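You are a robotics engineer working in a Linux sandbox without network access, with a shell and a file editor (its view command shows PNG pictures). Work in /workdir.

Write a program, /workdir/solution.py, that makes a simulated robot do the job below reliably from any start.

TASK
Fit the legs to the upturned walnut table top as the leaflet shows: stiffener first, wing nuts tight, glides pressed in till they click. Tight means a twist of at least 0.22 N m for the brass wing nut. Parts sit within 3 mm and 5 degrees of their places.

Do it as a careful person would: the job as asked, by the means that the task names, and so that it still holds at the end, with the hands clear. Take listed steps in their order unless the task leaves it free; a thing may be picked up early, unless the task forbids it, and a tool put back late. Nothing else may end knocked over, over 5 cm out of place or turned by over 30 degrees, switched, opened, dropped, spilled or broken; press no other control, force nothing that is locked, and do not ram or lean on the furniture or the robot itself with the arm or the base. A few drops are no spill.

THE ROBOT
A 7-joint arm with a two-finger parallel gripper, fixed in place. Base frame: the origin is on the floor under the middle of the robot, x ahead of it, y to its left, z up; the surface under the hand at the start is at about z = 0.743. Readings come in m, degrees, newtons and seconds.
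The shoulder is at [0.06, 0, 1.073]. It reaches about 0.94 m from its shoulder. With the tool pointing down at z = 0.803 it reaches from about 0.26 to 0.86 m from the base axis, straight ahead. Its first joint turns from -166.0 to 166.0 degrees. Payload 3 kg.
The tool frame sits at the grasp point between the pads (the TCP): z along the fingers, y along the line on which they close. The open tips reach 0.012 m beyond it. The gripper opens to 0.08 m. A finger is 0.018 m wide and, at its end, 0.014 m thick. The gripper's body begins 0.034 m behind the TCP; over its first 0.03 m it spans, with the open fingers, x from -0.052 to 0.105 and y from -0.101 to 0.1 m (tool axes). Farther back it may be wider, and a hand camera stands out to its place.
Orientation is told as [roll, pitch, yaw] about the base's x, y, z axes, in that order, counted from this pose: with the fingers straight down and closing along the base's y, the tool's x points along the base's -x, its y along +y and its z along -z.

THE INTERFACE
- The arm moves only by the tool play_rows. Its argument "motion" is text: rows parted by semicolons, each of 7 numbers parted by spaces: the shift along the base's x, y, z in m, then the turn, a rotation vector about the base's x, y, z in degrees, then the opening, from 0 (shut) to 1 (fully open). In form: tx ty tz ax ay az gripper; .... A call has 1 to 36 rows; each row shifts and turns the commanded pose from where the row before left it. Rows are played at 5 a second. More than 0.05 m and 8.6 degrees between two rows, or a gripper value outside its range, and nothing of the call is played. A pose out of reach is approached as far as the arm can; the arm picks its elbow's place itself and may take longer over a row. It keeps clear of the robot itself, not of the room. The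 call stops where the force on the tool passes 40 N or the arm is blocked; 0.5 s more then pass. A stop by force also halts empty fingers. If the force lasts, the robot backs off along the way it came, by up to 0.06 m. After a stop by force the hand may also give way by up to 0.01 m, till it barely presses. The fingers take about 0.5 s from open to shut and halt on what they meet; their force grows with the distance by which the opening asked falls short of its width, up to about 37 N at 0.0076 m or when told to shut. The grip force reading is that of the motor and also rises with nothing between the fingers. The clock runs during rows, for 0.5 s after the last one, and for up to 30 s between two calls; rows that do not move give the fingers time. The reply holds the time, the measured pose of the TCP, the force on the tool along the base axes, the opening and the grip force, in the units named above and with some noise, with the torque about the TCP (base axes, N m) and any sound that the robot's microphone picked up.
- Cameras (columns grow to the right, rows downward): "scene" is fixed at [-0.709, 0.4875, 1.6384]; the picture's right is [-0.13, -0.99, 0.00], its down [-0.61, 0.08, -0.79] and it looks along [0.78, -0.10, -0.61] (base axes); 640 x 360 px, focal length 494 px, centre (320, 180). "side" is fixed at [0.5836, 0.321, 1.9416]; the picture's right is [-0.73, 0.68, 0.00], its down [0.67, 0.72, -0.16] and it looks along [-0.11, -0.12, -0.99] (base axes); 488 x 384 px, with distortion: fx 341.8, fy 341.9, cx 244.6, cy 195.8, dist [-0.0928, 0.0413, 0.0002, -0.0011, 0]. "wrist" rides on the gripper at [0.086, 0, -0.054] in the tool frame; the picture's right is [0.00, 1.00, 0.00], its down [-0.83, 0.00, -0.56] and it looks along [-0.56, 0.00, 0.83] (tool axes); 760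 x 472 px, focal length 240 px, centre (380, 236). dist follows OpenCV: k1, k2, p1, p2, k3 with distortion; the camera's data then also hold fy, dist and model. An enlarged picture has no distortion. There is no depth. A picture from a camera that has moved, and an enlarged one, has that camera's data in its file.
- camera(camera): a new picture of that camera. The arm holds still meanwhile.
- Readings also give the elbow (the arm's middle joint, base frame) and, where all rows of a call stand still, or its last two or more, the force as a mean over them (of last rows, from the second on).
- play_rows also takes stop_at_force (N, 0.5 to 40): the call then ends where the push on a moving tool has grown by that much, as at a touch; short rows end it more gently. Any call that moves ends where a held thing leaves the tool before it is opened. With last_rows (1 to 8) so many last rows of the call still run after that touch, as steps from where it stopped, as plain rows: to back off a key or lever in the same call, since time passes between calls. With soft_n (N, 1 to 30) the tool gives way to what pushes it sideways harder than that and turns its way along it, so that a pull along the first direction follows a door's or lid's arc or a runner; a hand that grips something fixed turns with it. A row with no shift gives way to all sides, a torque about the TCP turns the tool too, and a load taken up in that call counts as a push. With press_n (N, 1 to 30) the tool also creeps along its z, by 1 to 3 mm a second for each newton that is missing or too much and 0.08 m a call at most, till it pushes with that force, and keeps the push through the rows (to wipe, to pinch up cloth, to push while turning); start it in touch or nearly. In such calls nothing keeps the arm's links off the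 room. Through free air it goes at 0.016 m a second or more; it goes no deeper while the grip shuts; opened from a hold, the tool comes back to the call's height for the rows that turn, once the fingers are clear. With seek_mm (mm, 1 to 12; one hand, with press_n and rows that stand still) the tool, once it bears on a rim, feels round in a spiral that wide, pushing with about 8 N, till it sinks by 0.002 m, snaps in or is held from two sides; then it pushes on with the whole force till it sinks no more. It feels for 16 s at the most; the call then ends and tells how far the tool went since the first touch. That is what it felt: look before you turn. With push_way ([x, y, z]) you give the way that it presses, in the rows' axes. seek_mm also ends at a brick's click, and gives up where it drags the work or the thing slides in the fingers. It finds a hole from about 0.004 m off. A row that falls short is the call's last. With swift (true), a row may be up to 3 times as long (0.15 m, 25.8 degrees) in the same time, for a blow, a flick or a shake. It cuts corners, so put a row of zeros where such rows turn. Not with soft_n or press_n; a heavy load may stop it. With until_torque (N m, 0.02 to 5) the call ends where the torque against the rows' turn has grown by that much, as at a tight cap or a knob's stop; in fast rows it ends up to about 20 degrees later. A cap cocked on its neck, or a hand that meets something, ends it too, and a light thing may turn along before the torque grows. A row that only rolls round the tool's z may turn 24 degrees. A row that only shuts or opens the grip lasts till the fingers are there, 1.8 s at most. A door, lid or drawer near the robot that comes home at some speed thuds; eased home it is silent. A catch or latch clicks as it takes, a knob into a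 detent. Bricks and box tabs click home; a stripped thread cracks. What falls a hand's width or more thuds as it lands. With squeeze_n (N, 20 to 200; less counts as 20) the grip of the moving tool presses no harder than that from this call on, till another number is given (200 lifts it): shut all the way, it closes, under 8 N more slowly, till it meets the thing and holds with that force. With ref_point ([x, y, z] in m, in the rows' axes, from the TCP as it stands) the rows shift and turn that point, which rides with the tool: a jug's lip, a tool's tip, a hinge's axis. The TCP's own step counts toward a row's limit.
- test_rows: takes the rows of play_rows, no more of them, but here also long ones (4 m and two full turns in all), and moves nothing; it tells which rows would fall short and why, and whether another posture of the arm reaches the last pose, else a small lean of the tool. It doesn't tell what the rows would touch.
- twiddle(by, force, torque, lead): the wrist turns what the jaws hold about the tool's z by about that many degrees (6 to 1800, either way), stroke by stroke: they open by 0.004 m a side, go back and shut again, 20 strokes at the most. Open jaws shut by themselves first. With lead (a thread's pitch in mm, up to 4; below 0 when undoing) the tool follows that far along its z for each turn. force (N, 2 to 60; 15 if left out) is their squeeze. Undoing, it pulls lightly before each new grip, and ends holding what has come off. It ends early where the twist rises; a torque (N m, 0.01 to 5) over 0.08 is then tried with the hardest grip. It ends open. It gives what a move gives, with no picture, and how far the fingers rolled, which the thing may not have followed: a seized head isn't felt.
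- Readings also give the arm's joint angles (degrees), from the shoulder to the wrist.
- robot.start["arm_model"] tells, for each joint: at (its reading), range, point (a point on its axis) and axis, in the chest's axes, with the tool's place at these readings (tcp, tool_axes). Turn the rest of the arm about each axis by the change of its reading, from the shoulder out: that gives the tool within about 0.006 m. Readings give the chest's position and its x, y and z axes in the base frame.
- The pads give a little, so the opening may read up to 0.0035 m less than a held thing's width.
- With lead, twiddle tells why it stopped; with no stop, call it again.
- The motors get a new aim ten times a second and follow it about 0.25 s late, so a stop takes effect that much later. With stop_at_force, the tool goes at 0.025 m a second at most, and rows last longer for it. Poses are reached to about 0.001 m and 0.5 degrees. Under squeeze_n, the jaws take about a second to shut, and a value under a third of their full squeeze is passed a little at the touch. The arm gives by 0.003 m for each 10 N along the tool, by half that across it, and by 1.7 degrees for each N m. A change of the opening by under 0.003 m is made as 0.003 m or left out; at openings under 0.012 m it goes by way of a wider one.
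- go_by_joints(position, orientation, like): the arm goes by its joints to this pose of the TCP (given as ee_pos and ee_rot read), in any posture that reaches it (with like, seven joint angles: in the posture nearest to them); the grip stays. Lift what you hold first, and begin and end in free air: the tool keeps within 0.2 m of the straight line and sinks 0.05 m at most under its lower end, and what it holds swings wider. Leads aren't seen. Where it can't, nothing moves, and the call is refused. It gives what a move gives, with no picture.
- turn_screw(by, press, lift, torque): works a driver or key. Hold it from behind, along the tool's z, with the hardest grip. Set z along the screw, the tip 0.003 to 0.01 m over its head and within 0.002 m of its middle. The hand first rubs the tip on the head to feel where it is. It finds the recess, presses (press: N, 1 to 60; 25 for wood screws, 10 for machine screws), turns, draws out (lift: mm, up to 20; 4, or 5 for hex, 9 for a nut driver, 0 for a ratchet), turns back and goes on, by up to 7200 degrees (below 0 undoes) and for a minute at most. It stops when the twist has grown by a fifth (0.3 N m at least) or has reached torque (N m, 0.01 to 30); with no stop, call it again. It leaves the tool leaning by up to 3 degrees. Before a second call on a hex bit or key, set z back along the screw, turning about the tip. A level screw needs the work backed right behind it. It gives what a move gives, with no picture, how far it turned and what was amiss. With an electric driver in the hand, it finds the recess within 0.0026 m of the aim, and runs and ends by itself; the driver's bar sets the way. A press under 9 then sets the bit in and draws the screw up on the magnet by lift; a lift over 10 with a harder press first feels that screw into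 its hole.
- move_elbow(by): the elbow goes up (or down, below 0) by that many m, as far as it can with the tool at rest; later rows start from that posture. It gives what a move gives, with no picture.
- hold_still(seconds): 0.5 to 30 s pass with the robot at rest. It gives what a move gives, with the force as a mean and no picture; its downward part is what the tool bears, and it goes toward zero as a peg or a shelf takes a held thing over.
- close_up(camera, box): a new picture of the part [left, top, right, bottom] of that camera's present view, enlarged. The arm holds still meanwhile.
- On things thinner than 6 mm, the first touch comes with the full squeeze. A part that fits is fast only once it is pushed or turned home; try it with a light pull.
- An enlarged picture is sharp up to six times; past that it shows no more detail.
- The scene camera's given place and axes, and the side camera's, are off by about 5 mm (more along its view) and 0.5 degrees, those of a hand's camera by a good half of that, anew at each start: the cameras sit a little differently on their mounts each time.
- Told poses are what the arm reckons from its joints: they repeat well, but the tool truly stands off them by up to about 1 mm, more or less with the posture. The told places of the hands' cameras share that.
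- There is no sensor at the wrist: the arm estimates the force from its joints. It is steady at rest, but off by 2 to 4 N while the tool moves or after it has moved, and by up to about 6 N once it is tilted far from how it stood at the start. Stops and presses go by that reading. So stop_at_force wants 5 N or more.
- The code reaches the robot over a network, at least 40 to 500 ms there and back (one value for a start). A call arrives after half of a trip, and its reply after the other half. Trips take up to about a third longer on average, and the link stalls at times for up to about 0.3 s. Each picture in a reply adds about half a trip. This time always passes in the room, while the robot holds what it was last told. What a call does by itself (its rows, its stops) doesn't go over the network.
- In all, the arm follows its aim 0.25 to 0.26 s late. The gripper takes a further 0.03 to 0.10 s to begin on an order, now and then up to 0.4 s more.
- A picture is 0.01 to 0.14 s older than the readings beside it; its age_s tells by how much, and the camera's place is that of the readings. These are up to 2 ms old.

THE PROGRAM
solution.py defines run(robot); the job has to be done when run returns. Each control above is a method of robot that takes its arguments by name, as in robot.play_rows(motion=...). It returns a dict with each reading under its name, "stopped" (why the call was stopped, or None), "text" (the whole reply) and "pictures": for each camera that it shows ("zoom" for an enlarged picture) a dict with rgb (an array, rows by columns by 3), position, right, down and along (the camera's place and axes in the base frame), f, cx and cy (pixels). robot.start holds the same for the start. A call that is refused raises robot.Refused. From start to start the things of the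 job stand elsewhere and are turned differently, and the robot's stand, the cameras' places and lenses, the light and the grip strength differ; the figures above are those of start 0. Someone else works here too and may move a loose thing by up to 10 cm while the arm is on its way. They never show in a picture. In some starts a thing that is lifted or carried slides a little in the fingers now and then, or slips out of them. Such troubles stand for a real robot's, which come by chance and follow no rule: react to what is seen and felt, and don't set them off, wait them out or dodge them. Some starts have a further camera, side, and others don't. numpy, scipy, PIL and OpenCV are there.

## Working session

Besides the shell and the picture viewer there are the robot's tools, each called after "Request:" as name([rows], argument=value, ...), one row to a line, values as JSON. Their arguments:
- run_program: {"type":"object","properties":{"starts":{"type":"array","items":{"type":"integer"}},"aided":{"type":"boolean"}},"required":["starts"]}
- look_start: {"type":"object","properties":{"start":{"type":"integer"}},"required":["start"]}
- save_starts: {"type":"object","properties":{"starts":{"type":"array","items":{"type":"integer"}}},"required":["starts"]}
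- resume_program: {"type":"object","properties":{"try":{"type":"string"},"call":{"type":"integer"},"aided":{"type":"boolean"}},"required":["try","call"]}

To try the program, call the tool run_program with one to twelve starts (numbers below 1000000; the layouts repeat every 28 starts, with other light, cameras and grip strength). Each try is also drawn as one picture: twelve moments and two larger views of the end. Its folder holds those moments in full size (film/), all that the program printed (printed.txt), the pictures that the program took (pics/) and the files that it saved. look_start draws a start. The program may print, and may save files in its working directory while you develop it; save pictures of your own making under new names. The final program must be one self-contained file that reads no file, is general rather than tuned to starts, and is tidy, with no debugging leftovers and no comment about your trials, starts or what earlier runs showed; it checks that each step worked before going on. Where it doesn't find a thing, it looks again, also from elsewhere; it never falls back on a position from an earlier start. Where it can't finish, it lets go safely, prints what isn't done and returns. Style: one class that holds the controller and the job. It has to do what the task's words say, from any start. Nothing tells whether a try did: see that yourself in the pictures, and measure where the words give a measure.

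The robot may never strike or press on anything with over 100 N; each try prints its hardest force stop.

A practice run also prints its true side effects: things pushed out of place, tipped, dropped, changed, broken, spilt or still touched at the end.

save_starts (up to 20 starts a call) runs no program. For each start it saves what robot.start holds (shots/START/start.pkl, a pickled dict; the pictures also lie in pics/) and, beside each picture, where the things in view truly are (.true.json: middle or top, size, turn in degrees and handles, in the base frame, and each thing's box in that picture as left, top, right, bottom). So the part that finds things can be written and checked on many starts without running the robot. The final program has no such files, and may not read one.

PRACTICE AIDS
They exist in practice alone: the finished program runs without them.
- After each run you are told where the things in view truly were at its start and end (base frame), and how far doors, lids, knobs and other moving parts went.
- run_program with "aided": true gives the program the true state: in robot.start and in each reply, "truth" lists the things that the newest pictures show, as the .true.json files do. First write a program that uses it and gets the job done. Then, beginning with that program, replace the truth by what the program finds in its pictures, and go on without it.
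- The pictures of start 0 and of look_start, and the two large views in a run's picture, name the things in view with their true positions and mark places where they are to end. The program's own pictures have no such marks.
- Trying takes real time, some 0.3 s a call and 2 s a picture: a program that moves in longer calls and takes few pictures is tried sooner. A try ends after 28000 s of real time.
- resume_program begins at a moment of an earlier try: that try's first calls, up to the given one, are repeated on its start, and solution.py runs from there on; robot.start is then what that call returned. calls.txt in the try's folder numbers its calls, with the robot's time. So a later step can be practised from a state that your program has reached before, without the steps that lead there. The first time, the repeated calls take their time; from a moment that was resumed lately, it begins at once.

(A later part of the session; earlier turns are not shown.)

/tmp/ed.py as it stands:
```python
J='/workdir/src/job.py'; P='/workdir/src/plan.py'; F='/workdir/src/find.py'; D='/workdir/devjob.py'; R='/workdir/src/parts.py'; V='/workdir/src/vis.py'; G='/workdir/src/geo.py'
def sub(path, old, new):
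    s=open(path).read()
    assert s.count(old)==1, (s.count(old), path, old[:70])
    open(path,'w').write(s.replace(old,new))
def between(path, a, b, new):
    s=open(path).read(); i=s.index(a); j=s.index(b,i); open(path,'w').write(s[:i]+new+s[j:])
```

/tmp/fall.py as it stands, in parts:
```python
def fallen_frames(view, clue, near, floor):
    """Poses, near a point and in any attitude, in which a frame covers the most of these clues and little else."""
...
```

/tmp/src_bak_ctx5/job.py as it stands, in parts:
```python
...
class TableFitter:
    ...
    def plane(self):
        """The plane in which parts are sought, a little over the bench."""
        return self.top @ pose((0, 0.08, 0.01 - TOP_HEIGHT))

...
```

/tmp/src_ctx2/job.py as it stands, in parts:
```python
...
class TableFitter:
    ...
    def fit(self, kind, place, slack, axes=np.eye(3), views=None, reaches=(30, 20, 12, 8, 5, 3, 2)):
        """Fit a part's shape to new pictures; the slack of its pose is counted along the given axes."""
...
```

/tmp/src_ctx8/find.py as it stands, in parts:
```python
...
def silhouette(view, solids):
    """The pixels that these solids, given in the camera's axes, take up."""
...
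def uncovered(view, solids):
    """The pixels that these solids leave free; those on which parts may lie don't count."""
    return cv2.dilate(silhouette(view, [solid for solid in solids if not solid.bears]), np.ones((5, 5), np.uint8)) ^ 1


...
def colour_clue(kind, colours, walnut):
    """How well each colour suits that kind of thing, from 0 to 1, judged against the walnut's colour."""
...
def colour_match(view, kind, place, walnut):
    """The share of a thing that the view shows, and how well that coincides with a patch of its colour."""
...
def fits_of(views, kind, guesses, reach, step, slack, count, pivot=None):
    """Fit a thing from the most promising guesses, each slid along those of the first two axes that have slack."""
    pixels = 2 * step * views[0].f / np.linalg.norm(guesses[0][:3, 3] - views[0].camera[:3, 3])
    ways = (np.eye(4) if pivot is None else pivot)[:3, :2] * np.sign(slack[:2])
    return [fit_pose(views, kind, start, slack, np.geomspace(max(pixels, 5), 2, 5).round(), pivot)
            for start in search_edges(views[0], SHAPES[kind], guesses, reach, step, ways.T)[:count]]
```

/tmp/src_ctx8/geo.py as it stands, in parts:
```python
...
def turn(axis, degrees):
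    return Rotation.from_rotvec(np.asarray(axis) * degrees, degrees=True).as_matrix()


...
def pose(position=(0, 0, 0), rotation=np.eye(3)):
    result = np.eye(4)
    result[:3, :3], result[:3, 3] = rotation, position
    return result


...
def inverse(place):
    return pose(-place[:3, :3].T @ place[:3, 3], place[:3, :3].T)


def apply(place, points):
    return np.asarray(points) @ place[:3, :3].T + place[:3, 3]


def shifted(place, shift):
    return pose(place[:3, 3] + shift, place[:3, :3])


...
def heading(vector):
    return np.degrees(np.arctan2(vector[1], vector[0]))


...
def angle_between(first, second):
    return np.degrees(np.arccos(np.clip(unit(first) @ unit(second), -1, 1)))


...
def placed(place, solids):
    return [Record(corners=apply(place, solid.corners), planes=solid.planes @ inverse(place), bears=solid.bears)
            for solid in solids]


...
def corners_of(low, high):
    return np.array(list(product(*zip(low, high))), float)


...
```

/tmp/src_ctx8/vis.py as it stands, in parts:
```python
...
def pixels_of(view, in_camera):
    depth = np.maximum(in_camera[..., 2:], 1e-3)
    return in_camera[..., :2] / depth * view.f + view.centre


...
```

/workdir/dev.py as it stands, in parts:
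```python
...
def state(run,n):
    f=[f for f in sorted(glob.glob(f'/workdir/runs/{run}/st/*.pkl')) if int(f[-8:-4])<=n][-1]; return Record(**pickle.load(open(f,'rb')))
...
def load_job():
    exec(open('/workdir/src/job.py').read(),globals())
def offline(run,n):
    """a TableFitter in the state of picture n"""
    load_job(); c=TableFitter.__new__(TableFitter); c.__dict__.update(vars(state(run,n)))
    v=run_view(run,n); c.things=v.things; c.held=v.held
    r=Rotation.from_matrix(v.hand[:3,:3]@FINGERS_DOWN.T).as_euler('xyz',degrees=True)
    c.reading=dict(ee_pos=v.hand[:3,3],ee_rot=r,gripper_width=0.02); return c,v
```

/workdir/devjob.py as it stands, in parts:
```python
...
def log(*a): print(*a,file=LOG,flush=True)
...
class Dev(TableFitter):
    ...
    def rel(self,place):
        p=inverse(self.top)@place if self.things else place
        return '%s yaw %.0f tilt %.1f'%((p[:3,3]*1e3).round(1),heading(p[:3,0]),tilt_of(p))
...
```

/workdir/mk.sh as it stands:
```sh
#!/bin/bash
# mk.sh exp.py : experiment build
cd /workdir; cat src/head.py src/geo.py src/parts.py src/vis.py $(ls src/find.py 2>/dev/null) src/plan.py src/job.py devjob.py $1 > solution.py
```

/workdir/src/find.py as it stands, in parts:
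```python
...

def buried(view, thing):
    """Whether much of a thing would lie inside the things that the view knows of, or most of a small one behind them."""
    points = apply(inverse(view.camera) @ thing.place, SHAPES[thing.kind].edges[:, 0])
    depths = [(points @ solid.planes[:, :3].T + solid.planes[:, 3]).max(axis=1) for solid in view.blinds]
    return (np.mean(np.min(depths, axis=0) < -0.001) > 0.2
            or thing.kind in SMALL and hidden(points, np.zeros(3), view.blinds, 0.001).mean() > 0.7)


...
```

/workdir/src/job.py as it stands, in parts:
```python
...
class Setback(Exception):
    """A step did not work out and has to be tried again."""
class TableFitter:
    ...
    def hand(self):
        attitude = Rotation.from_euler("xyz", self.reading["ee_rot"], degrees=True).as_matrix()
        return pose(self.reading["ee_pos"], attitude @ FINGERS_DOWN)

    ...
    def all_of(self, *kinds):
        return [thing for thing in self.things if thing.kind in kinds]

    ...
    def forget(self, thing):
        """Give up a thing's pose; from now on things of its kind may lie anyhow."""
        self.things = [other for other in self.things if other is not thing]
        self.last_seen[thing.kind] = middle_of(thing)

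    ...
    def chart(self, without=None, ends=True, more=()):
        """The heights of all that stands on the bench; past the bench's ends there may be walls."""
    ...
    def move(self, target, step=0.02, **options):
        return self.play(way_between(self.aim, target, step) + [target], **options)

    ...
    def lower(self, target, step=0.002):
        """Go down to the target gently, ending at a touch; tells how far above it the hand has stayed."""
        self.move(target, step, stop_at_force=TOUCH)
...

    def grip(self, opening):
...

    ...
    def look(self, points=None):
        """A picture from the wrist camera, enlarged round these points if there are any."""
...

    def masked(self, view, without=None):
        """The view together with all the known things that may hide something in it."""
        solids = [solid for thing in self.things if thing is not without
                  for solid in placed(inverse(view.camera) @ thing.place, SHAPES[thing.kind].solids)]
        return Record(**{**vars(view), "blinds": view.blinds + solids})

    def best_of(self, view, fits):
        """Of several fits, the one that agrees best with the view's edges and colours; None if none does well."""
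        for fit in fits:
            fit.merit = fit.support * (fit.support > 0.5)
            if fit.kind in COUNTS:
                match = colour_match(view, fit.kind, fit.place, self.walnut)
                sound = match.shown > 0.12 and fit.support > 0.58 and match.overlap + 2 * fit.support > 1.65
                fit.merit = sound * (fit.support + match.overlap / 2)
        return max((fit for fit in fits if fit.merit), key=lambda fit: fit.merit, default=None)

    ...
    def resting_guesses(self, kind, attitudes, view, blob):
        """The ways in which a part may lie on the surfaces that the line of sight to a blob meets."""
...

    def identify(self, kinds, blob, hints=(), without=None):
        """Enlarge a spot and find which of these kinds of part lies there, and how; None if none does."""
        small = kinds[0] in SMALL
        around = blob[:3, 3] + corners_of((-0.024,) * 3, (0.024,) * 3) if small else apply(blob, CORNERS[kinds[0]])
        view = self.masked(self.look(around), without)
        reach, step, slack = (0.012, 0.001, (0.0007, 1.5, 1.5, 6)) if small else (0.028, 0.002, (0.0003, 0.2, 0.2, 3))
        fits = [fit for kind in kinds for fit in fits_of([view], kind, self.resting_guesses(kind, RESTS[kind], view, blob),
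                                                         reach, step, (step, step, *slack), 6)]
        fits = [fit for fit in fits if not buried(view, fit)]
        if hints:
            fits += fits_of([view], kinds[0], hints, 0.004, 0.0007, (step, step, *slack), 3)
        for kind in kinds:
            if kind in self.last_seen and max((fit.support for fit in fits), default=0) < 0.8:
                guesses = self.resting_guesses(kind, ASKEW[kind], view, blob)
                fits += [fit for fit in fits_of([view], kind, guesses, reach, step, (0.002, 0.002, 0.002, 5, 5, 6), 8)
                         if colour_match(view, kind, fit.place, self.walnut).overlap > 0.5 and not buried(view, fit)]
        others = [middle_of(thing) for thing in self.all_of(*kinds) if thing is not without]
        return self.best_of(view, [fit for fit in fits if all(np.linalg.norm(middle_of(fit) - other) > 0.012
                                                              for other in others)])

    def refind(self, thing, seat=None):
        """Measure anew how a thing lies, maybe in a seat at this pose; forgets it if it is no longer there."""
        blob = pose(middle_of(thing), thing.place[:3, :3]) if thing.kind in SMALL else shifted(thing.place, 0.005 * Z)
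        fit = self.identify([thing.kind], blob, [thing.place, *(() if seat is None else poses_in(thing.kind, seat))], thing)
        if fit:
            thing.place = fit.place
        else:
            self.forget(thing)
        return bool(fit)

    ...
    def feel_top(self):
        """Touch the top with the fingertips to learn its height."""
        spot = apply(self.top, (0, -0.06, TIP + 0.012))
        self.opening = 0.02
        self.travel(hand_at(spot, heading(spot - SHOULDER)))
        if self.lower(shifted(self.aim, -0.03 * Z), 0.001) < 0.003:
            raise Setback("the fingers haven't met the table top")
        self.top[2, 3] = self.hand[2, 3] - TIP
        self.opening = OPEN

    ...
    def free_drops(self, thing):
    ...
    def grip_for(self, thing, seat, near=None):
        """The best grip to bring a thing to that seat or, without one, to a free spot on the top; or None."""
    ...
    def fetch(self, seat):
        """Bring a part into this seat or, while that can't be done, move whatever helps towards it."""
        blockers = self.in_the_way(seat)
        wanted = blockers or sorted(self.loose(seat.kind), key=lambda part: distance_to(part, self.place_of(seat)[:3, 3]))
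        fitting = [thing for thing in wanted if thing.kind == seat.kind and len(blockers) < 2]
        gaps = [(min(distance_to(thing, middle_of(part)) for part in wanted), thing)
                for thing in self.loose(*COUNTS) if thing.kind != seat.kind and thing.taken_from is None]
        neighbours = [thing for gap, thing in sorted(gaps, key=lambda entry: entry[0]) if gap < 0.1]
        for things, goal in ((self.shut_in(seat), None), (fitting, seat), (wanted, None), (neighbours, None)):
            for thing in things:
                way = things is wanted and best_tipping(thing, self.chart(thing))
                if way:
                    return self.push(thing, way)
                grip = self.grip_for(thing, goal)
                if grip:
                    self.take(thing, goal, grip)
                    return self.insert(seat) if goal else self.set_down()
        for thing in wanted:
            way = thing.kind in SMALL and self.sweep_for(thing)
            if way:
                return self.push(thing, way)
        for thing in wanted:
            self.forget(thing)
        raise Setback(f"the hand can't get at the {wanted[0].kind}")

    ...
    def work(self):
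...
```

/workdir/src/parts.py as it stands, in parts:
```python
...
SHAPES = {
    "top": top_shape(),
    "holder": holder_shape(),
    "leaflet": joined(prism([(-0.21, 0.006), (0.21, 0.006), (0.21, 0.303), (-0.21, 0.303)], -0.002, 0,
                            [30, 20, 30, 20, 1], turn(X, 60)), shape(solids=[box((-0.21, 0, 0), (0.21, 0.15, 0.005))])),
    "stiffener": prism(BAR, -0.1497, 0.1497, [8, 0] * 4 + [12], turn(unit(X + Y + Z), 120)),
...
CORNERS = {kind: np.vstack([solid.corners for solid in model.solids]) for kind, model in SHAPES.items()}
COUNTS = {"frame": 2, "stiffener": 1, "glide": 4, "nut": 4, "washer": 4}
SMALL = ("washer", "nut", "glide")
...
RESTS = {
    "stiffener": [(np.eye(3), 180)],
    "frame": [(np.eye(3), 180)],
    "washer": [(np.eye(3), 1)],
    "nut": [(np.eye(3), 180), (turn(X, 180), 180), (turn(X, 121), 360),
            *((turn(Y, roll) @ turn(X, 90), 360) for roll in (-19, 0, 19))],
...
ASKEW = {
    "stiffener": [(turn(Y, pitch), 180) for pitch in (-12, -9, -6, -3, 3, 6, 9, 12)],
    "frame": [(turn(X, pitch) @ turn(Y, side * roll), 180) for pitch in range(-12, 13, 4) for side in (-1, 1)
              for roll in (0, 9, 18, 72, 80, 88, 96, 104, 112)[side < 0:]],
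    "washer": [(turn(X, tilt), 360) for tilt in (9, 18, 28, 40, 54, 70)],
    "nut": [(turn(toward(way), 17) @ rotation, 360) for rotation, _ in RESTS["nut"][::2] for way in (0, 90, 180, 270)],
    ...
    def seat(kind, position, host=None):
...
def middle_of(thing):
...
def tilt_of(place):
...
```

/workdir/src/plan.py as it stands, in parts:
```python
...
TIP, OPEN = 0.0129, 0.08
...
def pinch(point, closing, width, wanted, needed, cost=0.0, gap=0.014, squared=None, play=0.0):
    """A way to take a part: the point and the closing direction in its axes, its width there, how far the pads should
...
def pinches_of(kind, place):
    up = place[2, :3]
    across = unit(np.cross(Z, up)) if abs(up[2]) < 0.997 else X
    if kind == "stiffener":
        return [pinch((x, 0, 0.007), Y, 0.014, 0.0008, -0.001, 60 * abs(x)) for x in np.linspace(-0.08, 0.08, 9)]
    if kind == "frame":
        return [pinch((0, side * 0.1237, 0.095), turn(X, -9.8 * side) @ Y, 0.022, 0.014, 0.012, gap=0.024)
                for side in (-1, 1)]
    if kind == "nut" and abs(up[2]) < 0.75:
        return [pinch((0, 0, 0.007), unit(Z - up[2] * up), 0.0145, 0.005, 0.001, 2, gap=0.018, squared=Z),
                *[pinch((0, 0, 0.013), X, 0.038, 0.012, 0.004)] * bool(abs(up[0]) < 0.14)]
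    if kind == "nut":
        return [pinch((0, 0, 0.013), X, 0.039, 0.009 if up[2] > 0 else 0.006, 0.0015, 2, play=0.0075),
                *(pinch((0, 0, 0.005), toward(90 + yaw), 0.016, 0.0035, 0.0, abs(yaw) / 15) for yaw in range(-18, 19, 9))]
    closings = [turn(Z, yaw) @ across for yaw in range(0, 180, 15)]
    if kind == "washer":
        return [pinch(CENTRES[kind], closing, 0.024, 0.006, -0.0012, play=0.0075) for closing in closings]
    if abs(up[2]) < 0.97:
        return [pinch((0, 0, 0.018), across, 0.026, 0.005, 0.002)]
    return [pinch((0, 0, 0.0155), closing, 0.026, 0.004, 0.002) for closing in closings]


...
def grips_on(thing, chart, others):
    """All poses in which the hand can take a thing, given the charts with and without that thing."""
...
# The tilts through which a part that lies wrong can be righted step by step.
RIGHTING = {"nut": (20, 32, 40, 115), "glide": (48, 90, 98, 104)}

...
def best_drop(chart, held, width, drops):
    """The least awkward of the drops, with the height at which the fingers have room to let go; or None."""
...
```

View /tmp/a.png

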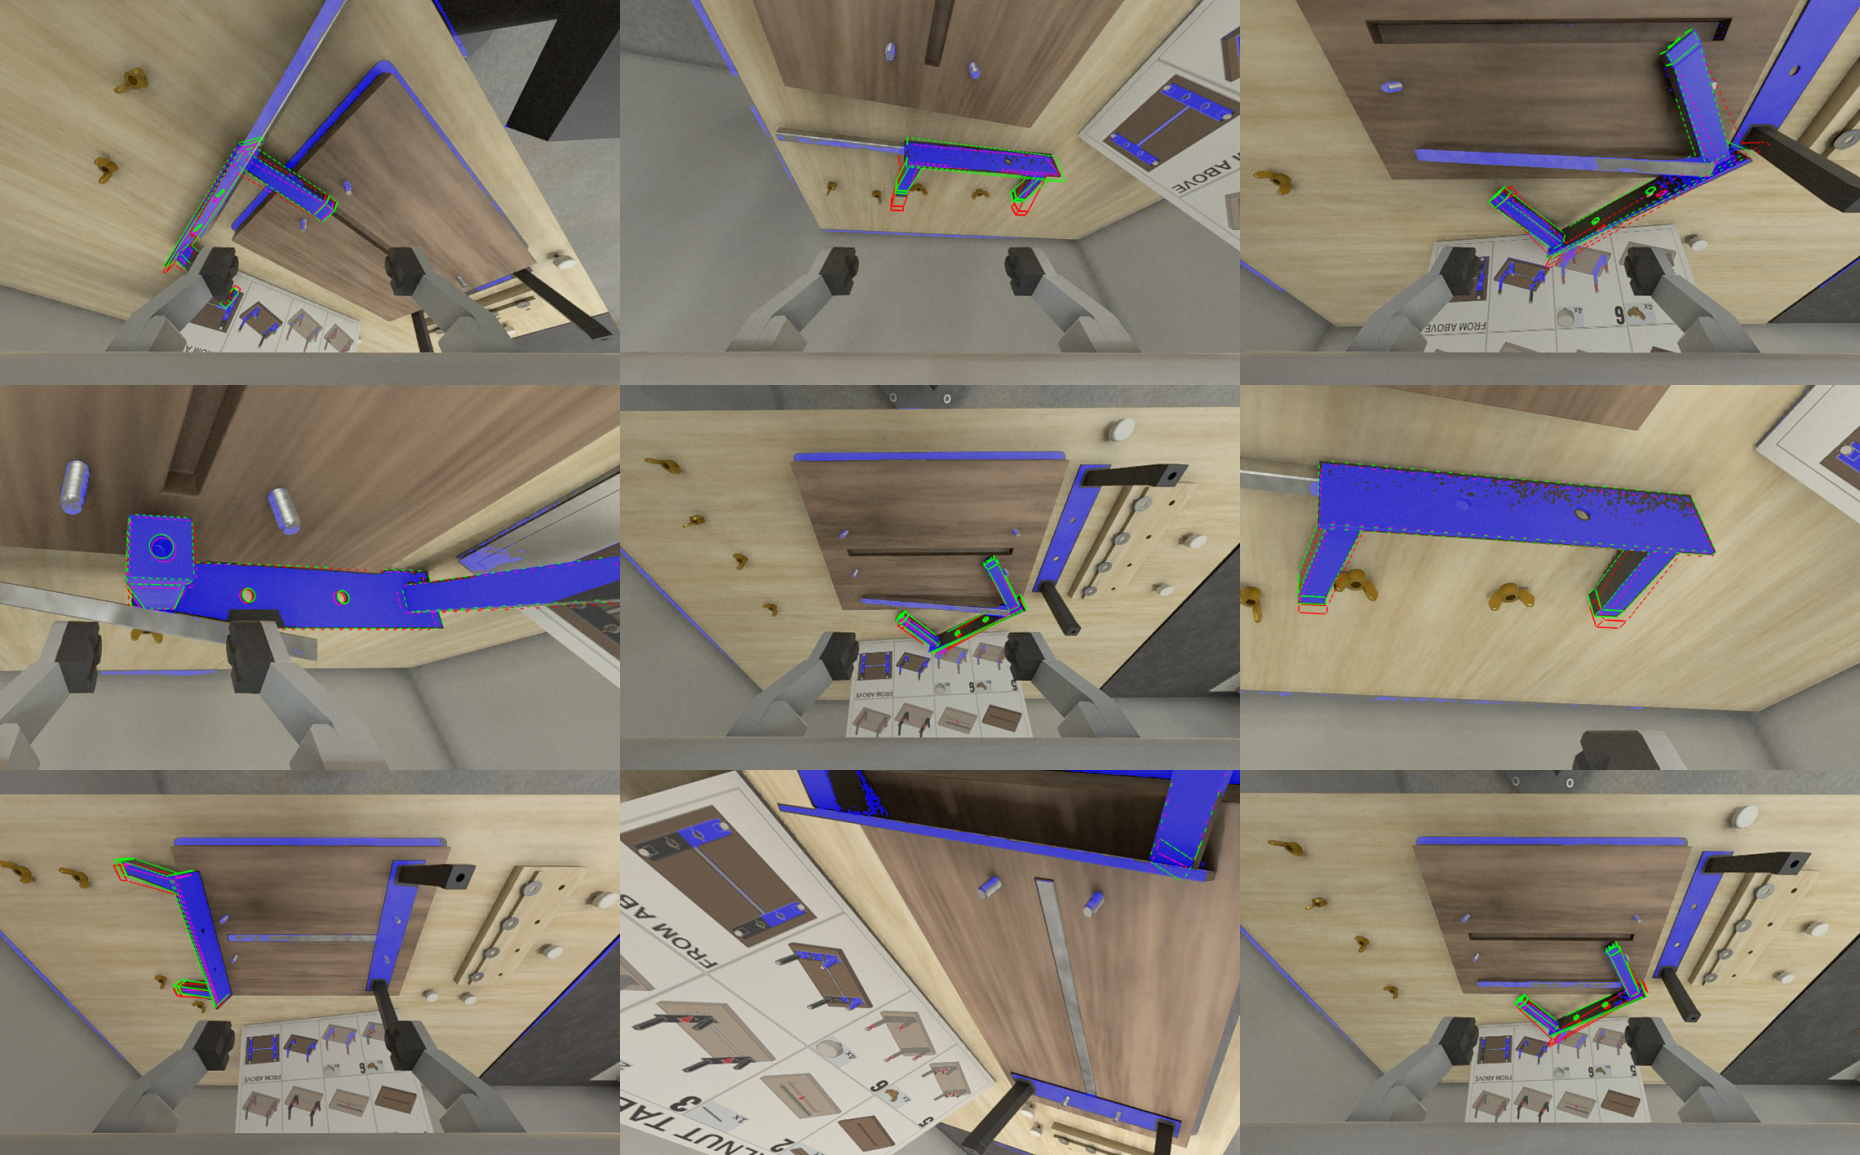

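```bash
cd /workdir; cat > /tmp/p3.py <<'E'
exec(open('/tmp/ed.py').read())
sub(F,'def buried(view, thing):','''def fallen_frames(view, plane, outline, walnut, near):
    """Poses, near a point and in any attitude, in which a frame covers the most of its colour and little else."""
    bench = silhouette(view, [Record(corners=apply(inverse(view.camera) @ plane, np.pad(outline, ((0, 0), (0, 1)))))])
    clue = np.minimum(colour_clue("frame", view.image, walnut) - 0.5, bench) * uncovered(view, view.blinds)
    clue = cv2.resize(np.float32(clue), None, fx=0.25, fy=0.25, interpolation=cv2.INTER_AREA)

    def covered(blocks):
        mask = np.zeros(clue.shape, np.float32)
        for spots in blocks:
            cv2.fillConvexPoly(mask, cv2.convexHull(spots), 1.0, shift=2)
        return np.vdot(mask, clue)

    # A trial is the x and y of the frame's middle, the height of its lowest point, and its roll, pitch and yaw.
    middle, chance = CORNERS["frame"].mean(axis=0), np.random.default_rng(0)
    mean, spread = np.array([*near[:2], plane[2, 3] + 0.01, 0, 0, 0]), np.array([0.12, 0.12, 0.02, 130, 20, 100])
    trials = mean + spread * chance.uniform(-1, 1, (30000, 6))
    for scatter in np.geomspace(0.2, 0.01, 12):
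        turns = Rotation.from_euler("yxz", trials[:, 3:], degrees=True).as_matrix()
        points = (CORNERS["frame"] - middle) @ turns.transpose(0, 2, 1)
        centres = trials[:, :3] - np.outer(points[..., 2].min(axis=1), Z)
        spots = np.clip(pixels_of(view, apply(inverse(view.camera), points + centres[:, None])) - 1.5, -4000, 4000)
        order = np.argsort([-covered(blocks) for blocks in np.int32(spots).reshape(len(trials), -1, 8, 2)])
        best = order[np.sort(np.unique(np.round(trials[order, 3::2] / 30), axis=0, return_index=True)[1])][:24]
        varied = trials[best] + scatter * spread * chance.normal(size=(150, len(best), 6))
        trials = np.vstack([trials[best], *np.clip(varied, mean - spread, mean + spread)])
    return [pose(centres[index], turns[index]) @ pose(-middle) for index in best[:8]]


def buried(view, thing):''')
between(R,'    "stiffener": [(turn(Y, pitch), 180) for pitch in (-12','    "washer": [(turn(X, tilt), 360)','''    "stiffener": [(turn(Y, side * pitch), 180) for pitch in range(3, 22, 3) for side in (-1, 1)],
''')
between(J,'    def masked(self','    def best_of(','''    def masked(self, view, without=None, *kinds):
        """The view together with the known things, of these kinds if any are named, that may hide something in it."""
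        solids = [solid for thing in (self.all_of(*kinds) if kinds else self.things) if thing is not without
                  for solid in placed(inverse(view.camera) @ thing.place, SHAPES[thing.kind].solids)]
        return Record(**{**vars(view), "blinds": view.blinds + solids})

''')
between(J,'    def identify(self','    def refind(','''    def identify(self, kinds, blob, hints=(), without=None):
        """Enlarge a spot and find which of these kinds of part lies there, and how; None if none does."""
        small, fallen = kinds[0] in SMALL, [kind for kind in kinds if kind in self.last_seen]
        half = 0.024 if small else 0.13 * ("frame" in fallen)
        plain = self.look(blob[:3, 3] + corners_of((-half,) * 3, (half,) * 3) if half else apply(blob, CORNERS[kinds[0]]))
        view = self.masked(plain, without)
        reach, step, slack = (0.012, 0.001, (0.0007, 1.5, 1.5, 6)) if small else (0.028, 0.002, (0.0003, 0.2, 0.2, 3))
        fits = [fit for kind in kinds for fit in fits_of([view], kind, self.resting_guesses(kind, RESTS[kind], view, blob),
                                                         reach, step, (step, step, *slack), 6) if not buried(view, fit)]
        if hints:
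            fits += fits_of([view], kinds[0], hints, 0.004, 0.0007, (step, step, *slack), 3)
        for kind in fallen:
            if max((fit.support for fit in fits), default=0) < 0.8:
                guesses = (self.resting_guesses(kind, ASKEW[kind], view, blob) if kind in ASKEW else fallen_frames(
                    self.masked(plain, without, kind), self.plane, self.outline, self.walnut, blob[:3, 3]))
                loose = (2 * step, 2 * step, 2 * step, 5, 5, 6)
                fits += [fit for fit in fits_of([view], kind, guesses, reach, step, loose, 8)
                         if colour_match(view, kind, fit.place, self.walnut).overlap > 0.5 and not buried(view, fit)]
        others = [middle_of(thing) for thing in self.all_of(*kinds) if thing is not without]
        return self.best_of(view, [fit for fit in fits if all(np.linalg.norm(middle_of(fit) - other) > 0.012
                                                              for other in others)])

''')
sub(J,'''                sound = match.shown > 0.12 and fit.support > 0.58 and match.overlap + 2 * fit.support > 1.65
''','''                sound = (match.shown > 0.12 and fit.support > 0.58 and match.overlap + 2 * fit.support > 1.65
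                         and (fit.kind in SMALL or match.overlap > 0.25))
''')
sub(P,'''        return [pinch((0, side * 0.1237, 0.095), turn(X, -9.8 * side) @ Y, 0.022, 0.014, 0.012, gap=0.024)
                for side in (-1, 1)]''','''        heights, needed = ((0.095,), 0.012) if up[2] > 0.8 else ((0.06, 0.075, 0.09), 0.005)
        return [pinch((0, side * (0.1073 + 0.173 * z), z), turn(X, -9.8 * side) @ Y, 0.022, 0.014, needed,
                      40 * (z - heights[0]), gap=0.024) for side in (-1, 1) for z in heights]''')
sub(P,'RIGHTING = {"nut"','RIGHTING = {"frame": (16,), "nut"')
sub(J,'''        fitting = [thing for thing in wanted if thing.kind == seat.kind and len(blockers) < 2]''','''        fitting = [thing for thing in wanted if thing.kind == seat.kind and len(blockers) < 2
                   and (thing.kind != "frame" or tilt_of(thing.place) < 25)]''')
sub(J,'if self.lower(shifted(self.aim, -0.03 * Z), 0.001) < 0.003:','if self.lower(shifted(self.aim, -0.024 * Z), 0.0004) < 0.003:')
sub(J,'spot = apply(self.top, (0, -0.06, TIP + 0.012))','spot = apply(self.top, (0, -0.06, TIP + 0.010))')
E
python /tmp/p3.py; cat > /tmp/injf.py <<'E'
class Inj(Dev):
    due=False; prev=None; rng=None
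    def line_up(self,seat):
        if self.rng is None: self.rng=np.random.default_rng(int(abs(self.robot.start['ee_pos'][0]*1e5))); self.count={k:0 for k in COUNTS}
        self.due=False
        if self.prev is not self.cargo:
            self.prev=self.cargo; key=next(i for i,s in enumerate(self.seats) if s is seat)
            self.due=key not in self.count and key in WHICH; self.count[key]=1; self.key=key
        return Dev.line_up(self,seat)
    def play(self,way,**k):
        if self.due and self.cargo and len(way)>8:
            self.due=False; n=int(self.rng.uniform(0.3,0.75)*len(way))
            Dev.play(self,way[:n])
            if self.cargo.kind=='frame' and self.key==WHICH[-1]:
                a=self.rng.choice([-1,1])*34; t=shifted(self.aim,0.015*Z); t=pose(t[:3,3],turn(self.cargo.place[:3,1],a)@t[:3,:3]); self.move(t)
            log(self.robot.n,'INJECT',self.cargo.kind,self.rel(self.cargo.place))
            self.forget(self.cargo); self.cargo=None; self.grip(OPEN)
            raise Setback('injected')
        return Dev.play(self,way,**k)
    def advance(self,seat):
        if seat.kind not in('stiffener','frame'): raise SystemError('frames are on')
        Dev.advance(self,seat)
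WHICH=(1,2)
def run(robot):
    c=Inj(robot); c.limit=9
    try: c.work()
    except Exception: s=traceback.format_exc(); log(s); print(s[-40:])
    print('calls',c.robot.n,'setbacks',c.setbacks,'%.0fs'%(time.time()-c.t0)); log('END')
E
./mk.sh /tmp/injf.py
cat > /tmp/t4.py <<'E'
exec(open('/workdir/dev.py').read())
for run,n,pics in (('053_start6',295,(289,)),('053_start10',107,(100,)),('053_start10',78,(85,))):
    load_job(); c=TableFitter.__new__(TableFitter); c.__dict__.update(vars(state(run,n))); c.reading=dict(ee_pos=c.aim[:3,3],ee_rot=[0,0,0],gripper_width=0.08)
    t=max(c.all_of('frame'),key=lambda t:tilt_of(t.place)); t0=time.time()
    g=c.grip_for(t,None)
    if not g: print(run,'none',len(grips_on(t,c.chart(),c.chart(t)))); continue
    held=inverse(g.hand)@g.part; d=best_drop(c.chart(t),held,0.022,c.free_drops(t)(held)); p=inverse(c.top)@d.place
    print(run,'tilt %.0f'%tilt_of(t.place),'lean %.0f'%angle_between(g.hand[:3,2],-Z),g.pinch.point,'cost %.1f'%g.cost,'->',p[:3,3],'tilt %.0f lean %.0f'%(tilt_of(p),angle_between((d.place@inverse(held))[:3,2],-Z)),'%.1fs'%(time.time()-t0))
    for k in pics:
        c2,v=offline(run,k); c2.things=[x for x in c2.things if x.kind!='frame' or tilt_of(x.place)<20]; c2.last_seen={'frame':middle_of(t)}; c2.look=lambda p=None:v; t0=time.time()
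        f=c2.identify(['frame'],pose(middle_of(t),turn(Z,heading(t.place[:3,1])-90))); print('  id',f and (tilt_of(f.place),f.support),time.time()-t0)
E
python /tmp/t4.py
```

```text
053_start6 tilt 112 lean 42 [ 0.    -0.118  0.06 ] cost 10.0 -> [0.104 0.    0.007] tilt 16 lean 55 2.7s
  id None 0.27725648880004883
053_start10 tilt 96 lean 27 [ 0.    -0.118  0.06 ] cost 12.8 -> [-0.     0.106  0.007] tilt 16 lean 54 2.6s
  id (np.float64(96.36460007626941), 0.8764808773994446) 2.8294522762298584
053_start10 tilt 72 lean 10 [ 0.    -0.12   0.075] cost 13.6 -> [0.    0.106 0.007] tilt 16 lean 47 2.3s
  id (np.float64(71.65881239582119), 0.8287353515625) 2.8272037506103516
```

```bash
cd /workdir && ls && cat mk.sh final.sh && cat /tmp/injf.py && wc -l src/*.py
```

```text
dev.py
devjob.py
final.sh
layouts.pkl
lg.sh
log.txt
mk.sh
mont.py
pics
runs
sb.sh
shots
solution.py
src
start0
#!/bin/bash
# mk.sh exp.py : experiment build
cd /workdir; cat src/head.py src/geo.py src/parts.py src/vis.py $(ls src/find.py 2>/dev/null) src/plan.py src/job.py devjob.py $1 > solution.py
#!/bin/bash
# final, self-contained build
cd /workdir
{ cat src/head.py src/geo.py src/parts.py src/vis.py src/find.py src/plan.py src/job.py; printf '\n\ndef run(robot):\n    TableFitter(robot).work()\n'; } > solution.py
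class Inj(Dev):
    due=False; prev=None; rng=None
    def line_up(self,seat):
        if self.rng is None: self.rng=np.random.default_rng(int(abs(self.robot.start['ee_pos'][0]*1e5))); self.count={k:0 for k in COUNTS}
        self.due=False
        if self.prev is not self.cargo:
            self.prev=self.cargo; key=next(i for i,s in enumerate(self.seats) if s is seat)
            self.due=key not in self.count and key in WHICH; self.count[key]=1; self.key=key
        return Dev.line_up(self,seat)
    def play(self,way,**k):
        if self.due and self.cargo and len(way)>8:
            self.due=False; n=int(self.rng.uniform(0.3,0.75)*len(way))
            Dev.play(self,way[:n])
            if self.cargo.kind=='frame' and self.key==WHICH[-1]:
                a=self.rng.choice([-1,1])*34; t=shifted(self.aim,0.015*Z); t=pose(t[:3,3],turn(self.cargo.place[:3,1],a)@t[:3,:3]); self.move(t)
            log(self.robot.n,'INJECT',self.cargo.kind,self.rel(self.cargo.place))
            self.forget(self.cargo); self.cargo=None; self.grip(OPEN)
            raise Setback('injected')
        return Dev.play(self,way,**k)
    def advance(self,seat):
        if seat.kind not in('stiffener','frame'): raise SystemError('frames are on')
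        Dev.advance(self,seat)
WHICH=(1,2)
def run(robot):
    c=Inj(robot); c.limit=9
    try: c.work()
    except Exception: s=traceback.format_exc(); log(s); print(s[-40:])
    print('calls',c.robot.n,'setbacks',c.setbacks,'%.0fs'%(time.time()-c.t0)); log('END')
  209 src/find.py
  195 src/geo.py
    9 src/head.py
  839 src/job.py
  121 src/parts.py
  426 src/plan.py
   92 src/vis.py
 1891 total
```

```bash
cd /workdir && cat src/head.py src/geo.py src/parts.py
```

```text
from contextlib import suppress
from itertools import groupby, product
from types import SimpleNamespace as Record

import cv2
import numpy as np
from scipy.spatial import ConvexHull
from scipy.spatial.transform import Rotation

# ---------------------------------------------------------------- poses

X, Y, Z = np.eye(3)
FINGERS_DOWN = np.diag([-1.0, 1.0, -1.0])


def unit(vector):
    return vector / (np.linalg.norm(vector, axis=-1, keepdims=True) + 1e-12)


def wrap(degrees, period=360.0):
    return (degrees + period / 2) % period - period / 2


def turn(axis, degrees):
    return Rotation.from_rotvec(np.asarray(axis) * degrees, degrees=True).as_matrix()


def turn_vector(rotation):
    return Rotation.from_matrix(rotation).as_rotvec(degrees=True)


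def pose(position=(0, 0, 0), rotation=np.eye(3)):
    result = np.eye(4)
    result[:3, :3], result[:3, 3] = rotation, position
    return result


def level(position, yaw):
    return pose(position, turn(Z, yaw))


def inverse(place):
    return pose(-place[:3, :3].T @ place[:3, 3], place[:3, :3].T)


def apply(place, points):
    return np.asarray(points) @ place[:3, :3].T + place[:3, 3]


def shifted(place, shift):
    return pose(place[:3, 3] + shift, place[:3, :3])


def nudged(place, change):
    """The pose moved by change[:3] and turned by change[3:] (degrees) about its own origin."""
    return pose(place[:3, 3] + change[:3], turn(change[3:], 1.0) @ place[:3, :3])


def change_between(start, end):
    return np.r_[end[:3, 3] - start[:3, 3], turn_vector(end[:3, :3] @ start[:3, :3].T)]


def heading(vector):
    return np.degrees(np.arctan2(vector[1], vector[0]))


def toward(degrees):
    return np.array([np.cos(np.radians(degrees)), np.sin(np.radians(degrees)), 0.0])


def angle_between(first, second):
    return np.degrees(np.arccos(np.clip(unit(first) @ unit(second), -1, 1)))


def aligning(source, target):
    """The least rotation that takes one direction into another."""
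    return turn(unit(np.cross(source, target)), angle_between(source, target))


# ---------------------------------------------------------------- shapes
# A shape has edge samples (point, tangent, normals of the two faces that meet there),
# round walls (x, y, radius, low, high) whose outline depends on the eye, and convex
# solids (corners, planes and whether parts may lie on them) that hide what is behind them.

def shape(edges=(), walls=(), solids=()):
    return Record(edges=np.array(edges, float).reshape(-1, 4, 3), walls=list(walls), solids=list(solids))


def joined(*shapes):
    return shape(np.concatenate([part.edges for part in shapes]),
                 [wall for part in shapes for wall in part.walls],
                 [solid for part in shapes for solid in part.solids])


def solid_of(corners, bears=False):
    return Record(corners=corners, planes=np.unique(ConvexHull(corners).equations.round(7), axis=0), bears=bears)


def box(low, high, bears=False):
    return solid_of(corners_of(low, high), bears)


def placed(place, solids):
    return [Record(corners=apply(place, solid.corners), planes=solid.planes @ inverse(place), bears=solid.bears)
            for solid in solids]


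def skin_of(hulls, spacing):
    """Points all over the surfaces of convex bodies, each given by its corners."""
    points = []
    for corners in hulls:
        for first, second, third in corners[ConvexHull(corners).simplices]:
            longest = np.linalg.norm([second - first, third - second, first - third], axis=1).max()
            shares = np.linspace(0, 1, int(longest / spacing) + 2)
            out, across = (values.reshape(-1, 1) for values in np.meshgrid(shares, shares))
            points.append(first + out * (second - first + across * (third - second)))
    points = np.vstack([*hulls, *points])
    return points[np.unique((points / spacing).round(), axis=0, return_index=True)[1]]


def corners_of(low, high):
    return np.array(list(product(*zip(low, high))), float)


def line(start, end, first_face, second_face, count):
    start, end = np.array(start, float), np.array(end, float)
    return shape([[start + (end - start) * share, unit(end - start), first_face, second_face]
                  for share in np.linspace(0, 1, count + 2)[1:-1]])


def ring(radius, height, first_face, second_face, at=(0, 0), count=32):
    """A circle round z; each face is given by its normal as (outward, upward)."""
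    rays = [toward(angle) for angle in np.arange(count) * 360 / count]
    return shape([[ray * radius + (*at, height), np.cross(Z, ray), ray * first_face[0] + Z * first_face[1],
                   ray * second_face[0] + Z * second_face[1]] for ray in rays])


def hole(radius, height, at=(0, 0), facing=1, count=20):
    return ring(radius, height, (0, facing), (0, facing), at, count)


def drum(radius, low, high, at=(0, 0), bevel=0.0, count=32):
    """An upright cylinder with bevelled rims."""
    steps = [(radius - bevel, low, (0, -1), (1, -1)), (radius, low + bevel, (1, -1), (1, 0)),
             (radius, high - bevel, (1, 0), (1, 1)), (radius - bevel, high, (1, 1), (0, 1))]
    if not bevel:
        steps = [(radius, low, (0, -1), (1, 0)), (radius, high, (1, 0), (0, 1))]
    rims = joined(*[ring(*step, at, count) for step in steps])
    return shape(rims.edges, [(*at, radius, low + bevel, high - bevel)], [solid_of(rims.edges[:, 0])])


def prism(outline, low, high, counts, rotation=np.eye(3)):
    """A convex outline (anticlockwise) drawn out along z; counts: samples on each side, then on each upright."""
    corners = np.column_stack([outline, np.zeros(len(outline))])
    sides = list(zip(corners, np.roll(corners, -1, axis=0)))
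    faces = [unit(np.cross(end - start, Z)) for start, end in sides]
    lines = []
    for index, (start, end) in enumerate(sides):
        lines += [line(start + low * Z, end + low * Z, faces[index], -Z, counts[index]),
                  line(start + high * Z, end + high * Z, faces[index], Z, counts[index]),
                  line(start + low * Z, start + high * Z, faces[index], faces[index - 1], counts[-1])]
    solid = solid_of(np.vstack([corners + low * Z, corners + high * Z]) @ rotation.T)
    return shape(joined(*lines).edges @ rotation.T, solids=[solid])


def block(low, high, counts):
    outline = [(low[0], low[1]), (high[0], low[1]), (high[0], high[1]), (low[0], high[1])]
    return prism(outline, low[2], high[2], [*counts[:2], *counts])


def slot(half_x, half_y, height, counts):
    corners = [(-half_x, -half_y, height), (half_x, -half_y, height), (half_x, half_y, height),
               (-half_x, half_y, height)]
    return joined(*[line(corners[i], corners[(i + 1) % 4], Z, Z, counts[i % 2]) for i in range(4)])


def samples_of(model, eye):
    """The edge samples together with the outlines of the round walls, as seen from the eye."""
    found = [model.edges]
    for x, y, radius, low, high in model.walls:
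        offset = eye[:2] - (x, y)
        spread = np.degrees(np.arccos(min(1.0, radius / (np.linalg.norm(offset) + 1e-9))))
        for side in (-1, 1):
            outline = np.tile([toward(heading(offset) + side * spread) * radius + (x, y, 0), Z,
                               toward(heading(offset)), toward(heading(offset))], (5, 1, 1))
            outline[:, 0, 2] = np.linspace(low, high, 7)[1:-1]
            found.append(outline)
    return np.concatenate(found)


def hidden(points, eye, solids, skin=0.0002):
    """Which points have one of the solids between them and the eye."""
    rays = eye - points
    result = np.zeros(len(points), bool)
    for solid in solids:
        outside = points @ solid.planes[:, :3].T + solid.planes[:, 3] + skin
        rate = rays @ solid.planes[:, :3].T
        crossing = -outside / np.where(np.abs(rate) < 1e-12, 1e-12, rate)
        enter = np.where(rate <= -1e-12, crossing, 0).max(axis=1)
        leave = np.where(rate > -1e-12, crossing, 1).min(axis=1)
        result |= np.minimum(leave, 1) > np.maximum(enter, 0)
    return result


# ---------------------------------------------------------------- the parts (m, each in its own axes)

STUDS = [np.array([x, y, 0.0]) for x in (-0.145, 0.145) for y in (-0.04, 0.04)]
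BENCH, STUD_HEIGHT, TOP_HEIGHT, RIDGE_HEIGHT = 0.74, 0.020, 0.031, 0.026
PLATE, LEG_HEIGHT, LEG_SPAN = 0.004, 0.120, 0.126
BAR = [(-0.0062, 0), (0.0062, 0), (0.007, 0.0008), (0.007, 0.0132), (0.0062, 0.014), (-0.0062, 0.014),
       (-0.007, 0.0132), (-0.007, 0.0008)]
WING = [(0.006, 0.0018), (0.0135, 0.0042), (0.0194, 0.013), (0.0177, 0.0198), (0.0119, 0.0202), (0.0061, 0.0099)]


def top_shape():
    """The walnut top, counted from its upper face, with the groove, the studs and the rim of its mat."""
    pieces = [slot(0.1522, 0.0076, 0, (60, 6)), slot(0.2, 0.1448, 0, (40, 30))]
    for stud in STUDS:
        shank = drum(0.0039, 0, STUD_HEIGHT - 0.001, stud[:2])
        pieces.append(shape(hole(0.003, STUD_HEIGHT, stud[:2]).edges, shank.walls, shank.solids))
    for side in (-1, 1):
        pieces += [shape(solids=[box((-0.21, side * 0.145, -TOP_HEIGHT), (0.21, side * 0.156, -0.028))]),
                   shape(solids=[box((side * 0.2, -0.156, -TOP_HEIGHT), (side * 0.211, 0.156, -0.028))])]
    return joined(*pieces, shape(solids=[box((-0.2, -0.145, -0.028), (0.2, 0.145, -0.001), bears=True)]))


def holder_shape():
    model = joined(block((-0.052, -0.12, 0), (0.052, 0.12, 0.018), (14, 30, 2)),
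                   block((0.0235, -0.115, 0.018), (0.0325, 0.115, RIDGE_HEIGHT), (2, 24, 1)),
                   *[hole(0.004, 0.018, (-0.028, y)) for y in (-0.09, -0.03, 0.03, 0.09)])
    for solid in model.solids:
        solid.bears = True
    return model


def frame_shape():
    pieces = [block((-0.0238, -0.1278, 0), (0.0238, 0.1278, PLATE), (8, 30, 1))]
    pieces[0].solids[0].bears = True
    slant = [(0.0973, PLATE), (0.1187, PLATE), (LEG_SPAN + 0.0107, 0.108), (LEG_SPAN - 0.0107, 0.108)]
    for side in (-1, 1):
        middle = np.array([0, side * LEG_SPAN, 0])
        pieces += [prism(slant, -0.0107, 0.0107, [3, 14, 3, 14, 3], turn(Z, 90 * side) @ turn(X, 90)),
                   block(middle + (-0.0107, -0.0107, 0.108), middle + (0.0107, 0.0107, LEG_HEIGHT), (8, 8, 2)),
                   hole(0.004, LEG_HEIGHT, middle[:2]), hole(0.005, PLATE, (0, side * 0.04))]
    return joined(*pieces)


SHAPES = {
    "top": top_shape(),
    "holder": holder_shape(),
    "leaflet": joined(prism([(-0.21, 0.006), (0.21, 0.006), (0.21, 0.303), (-0.21, 0.303)], -0.002, 0,
                            [30, 20, 30, 20, 1], turn(X, 60)), shape(solids=[box((-0.21, 0, 0), (0.21, 0.15, 0.005))])),
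    "stiffener": prism(BAR, -0.1497, 0.1497, [8, 0] * 4 + [12], turn(unit(X + Y + Z), 120)),
    "frame": frame_shape(),
    "washer": joined(drum(0.012, 0, 0.002), hole(0.0043, 0.002), hole(0.0043, 0, facing=-1)),
    "nut": joined(drum(0.008, 0, 0.010), hole(0.0043, 0.010), hole(0.0043, 0, facing=-1),
                  *[prism(WING, -0.0018, 0.0018, [4] * 6 + [1], turn(Z, yaw) @ turn(X, 90)) for yaw in (0, 180)]),
    "glide": joined(drum(0.013, 0.010, 0.021, bevel=0.0012), drum(0.0037, 0, 0.0112, bevel=0.001, count=16)),
}
CORNERS = {kind: np.vstack([solid.corners for solid in model.solids]) for kind, model in SHAPES.items()}
COUNTS = {"frame": 2, "stiffener": 1, "glide": 4, "nut": 4, "washer": 4}
SMALL = ("washer", "nut", "glide")

# The attitudes in which a part can lie on a flat surface, upright first, each with the turn after which it repeats.
RESTS = {
    "stiffener": [(np.eye(3), 180)],
    "frame": [(np.eye(3), 180)],
    "washer": [(np.eye(3), 1)],
    "nut": [(np.eye(3), 180), (turn(X, 180), 180), (turn(X, 121), 360),
            *((turn(Y, roll) @ turn(X, 90), 360) for roll in (-19, 0, 19))],
    "glide": [(np.eye(3), 1), (turn(X, 180), 1), (turn(X, 90), 360), (turn(X, 48), 360)],
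}

# Further attitudes, of parts that have fallen over or onto the edge of something.
ASKEW = {
    "stiffener": [(turn(Y, side * pitch), 180) for pitch in range(3, 22, 3) for side in (-1, 1)],
    "washer": [(turn(X, tilt), 360) for tilt in (9, 18, 28, 40, 54, 70)],
    "nut": [(turn(toward(way), 17) @ rotation, 360) for rotation, _ in RESTS["nut"][::2] for way in (0, 90, 180, 270)],
    "glide": [(turn(X, tilt), 360) for tilt in (15, 32, 68, 108, 126, 144, 162)],
}
CENTRES = {"stiffener": 0.007 * Z, "frame": PLATE * Z, "washer": 0.001 * Z, "nut": 0.009 * Z, "glide": 0.014 * Z}


def seats_in_order():
    """The seats as the leaflet orders them, each with its pose on the top or on the frame that fills its host."""
    def seat(kind, position, host=None):
        return Record(kind=kind, place=pose(position), host=host, part=None, done=False)

    frames = [seat("frame", (x, 0, 0)) for x in (-0.145, 0.145)]
    return [seat("stiffener", (0, 0, -0.014)), *frames,
            *(seat("washer", stud + PLATE * Z) for stud in STUDS),
            *(seat("nut", stud + (PLATE + 0.002) * Z) for stud in STUDS),
            *(seat("glide", (0, y, LEG_HEIGHT - 0.010), frame) for frame in frames for y in (LEG_SPAN, -LEG_SPAN))]


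def resting(kind, rotation, centre, height):
    """The pose of a part that lies on a surface of this height, its centre over this point."""
    return pose((*(centre - rotation @ CENTRES[kind])[:2], height - (CORNERS[kind] @ rotation[2]).min()), rotation)


def middle_of(thing):
    return apply(thing.place, CORNERS[thing.kind]).mean(axis=0)


def distance_to(thing, point):
    return np.linalg.norm(apply(thing.place, CORNERS[thing.kind]) - point, axis=1).min()


def tilt_of(place):
    return angle_between(place[:3, 2], Z)


def finger_solids(width):
    """Both fingers in the tool's axes, a little enlarged but for their gripping faces."""
    pad = corners_of((-0.0098, 0.0, -0.0085), (0.0098, 0.0155, 0.013))
    shank = np.vstack([corners_of((-0.0105, 0.006, -0.006), (0.0105, 0.017, -0.005)),
                       corners_of((-0.012, 0.012, -0.046), (0.012, 0.036, -0.030))])
    return [(piece + (0, width / 2, 0)) * (1, side, 1) for piece in (pad, shank) for side in (-1, 1)]


def hand_solids(width):
    """All of the hand that the wrist camera sees."""
    return [*map(solid_of, finger_solids(width)), box((-0.022, -0.102, -0.05), (0.022, 0.102, -0.034))]
```

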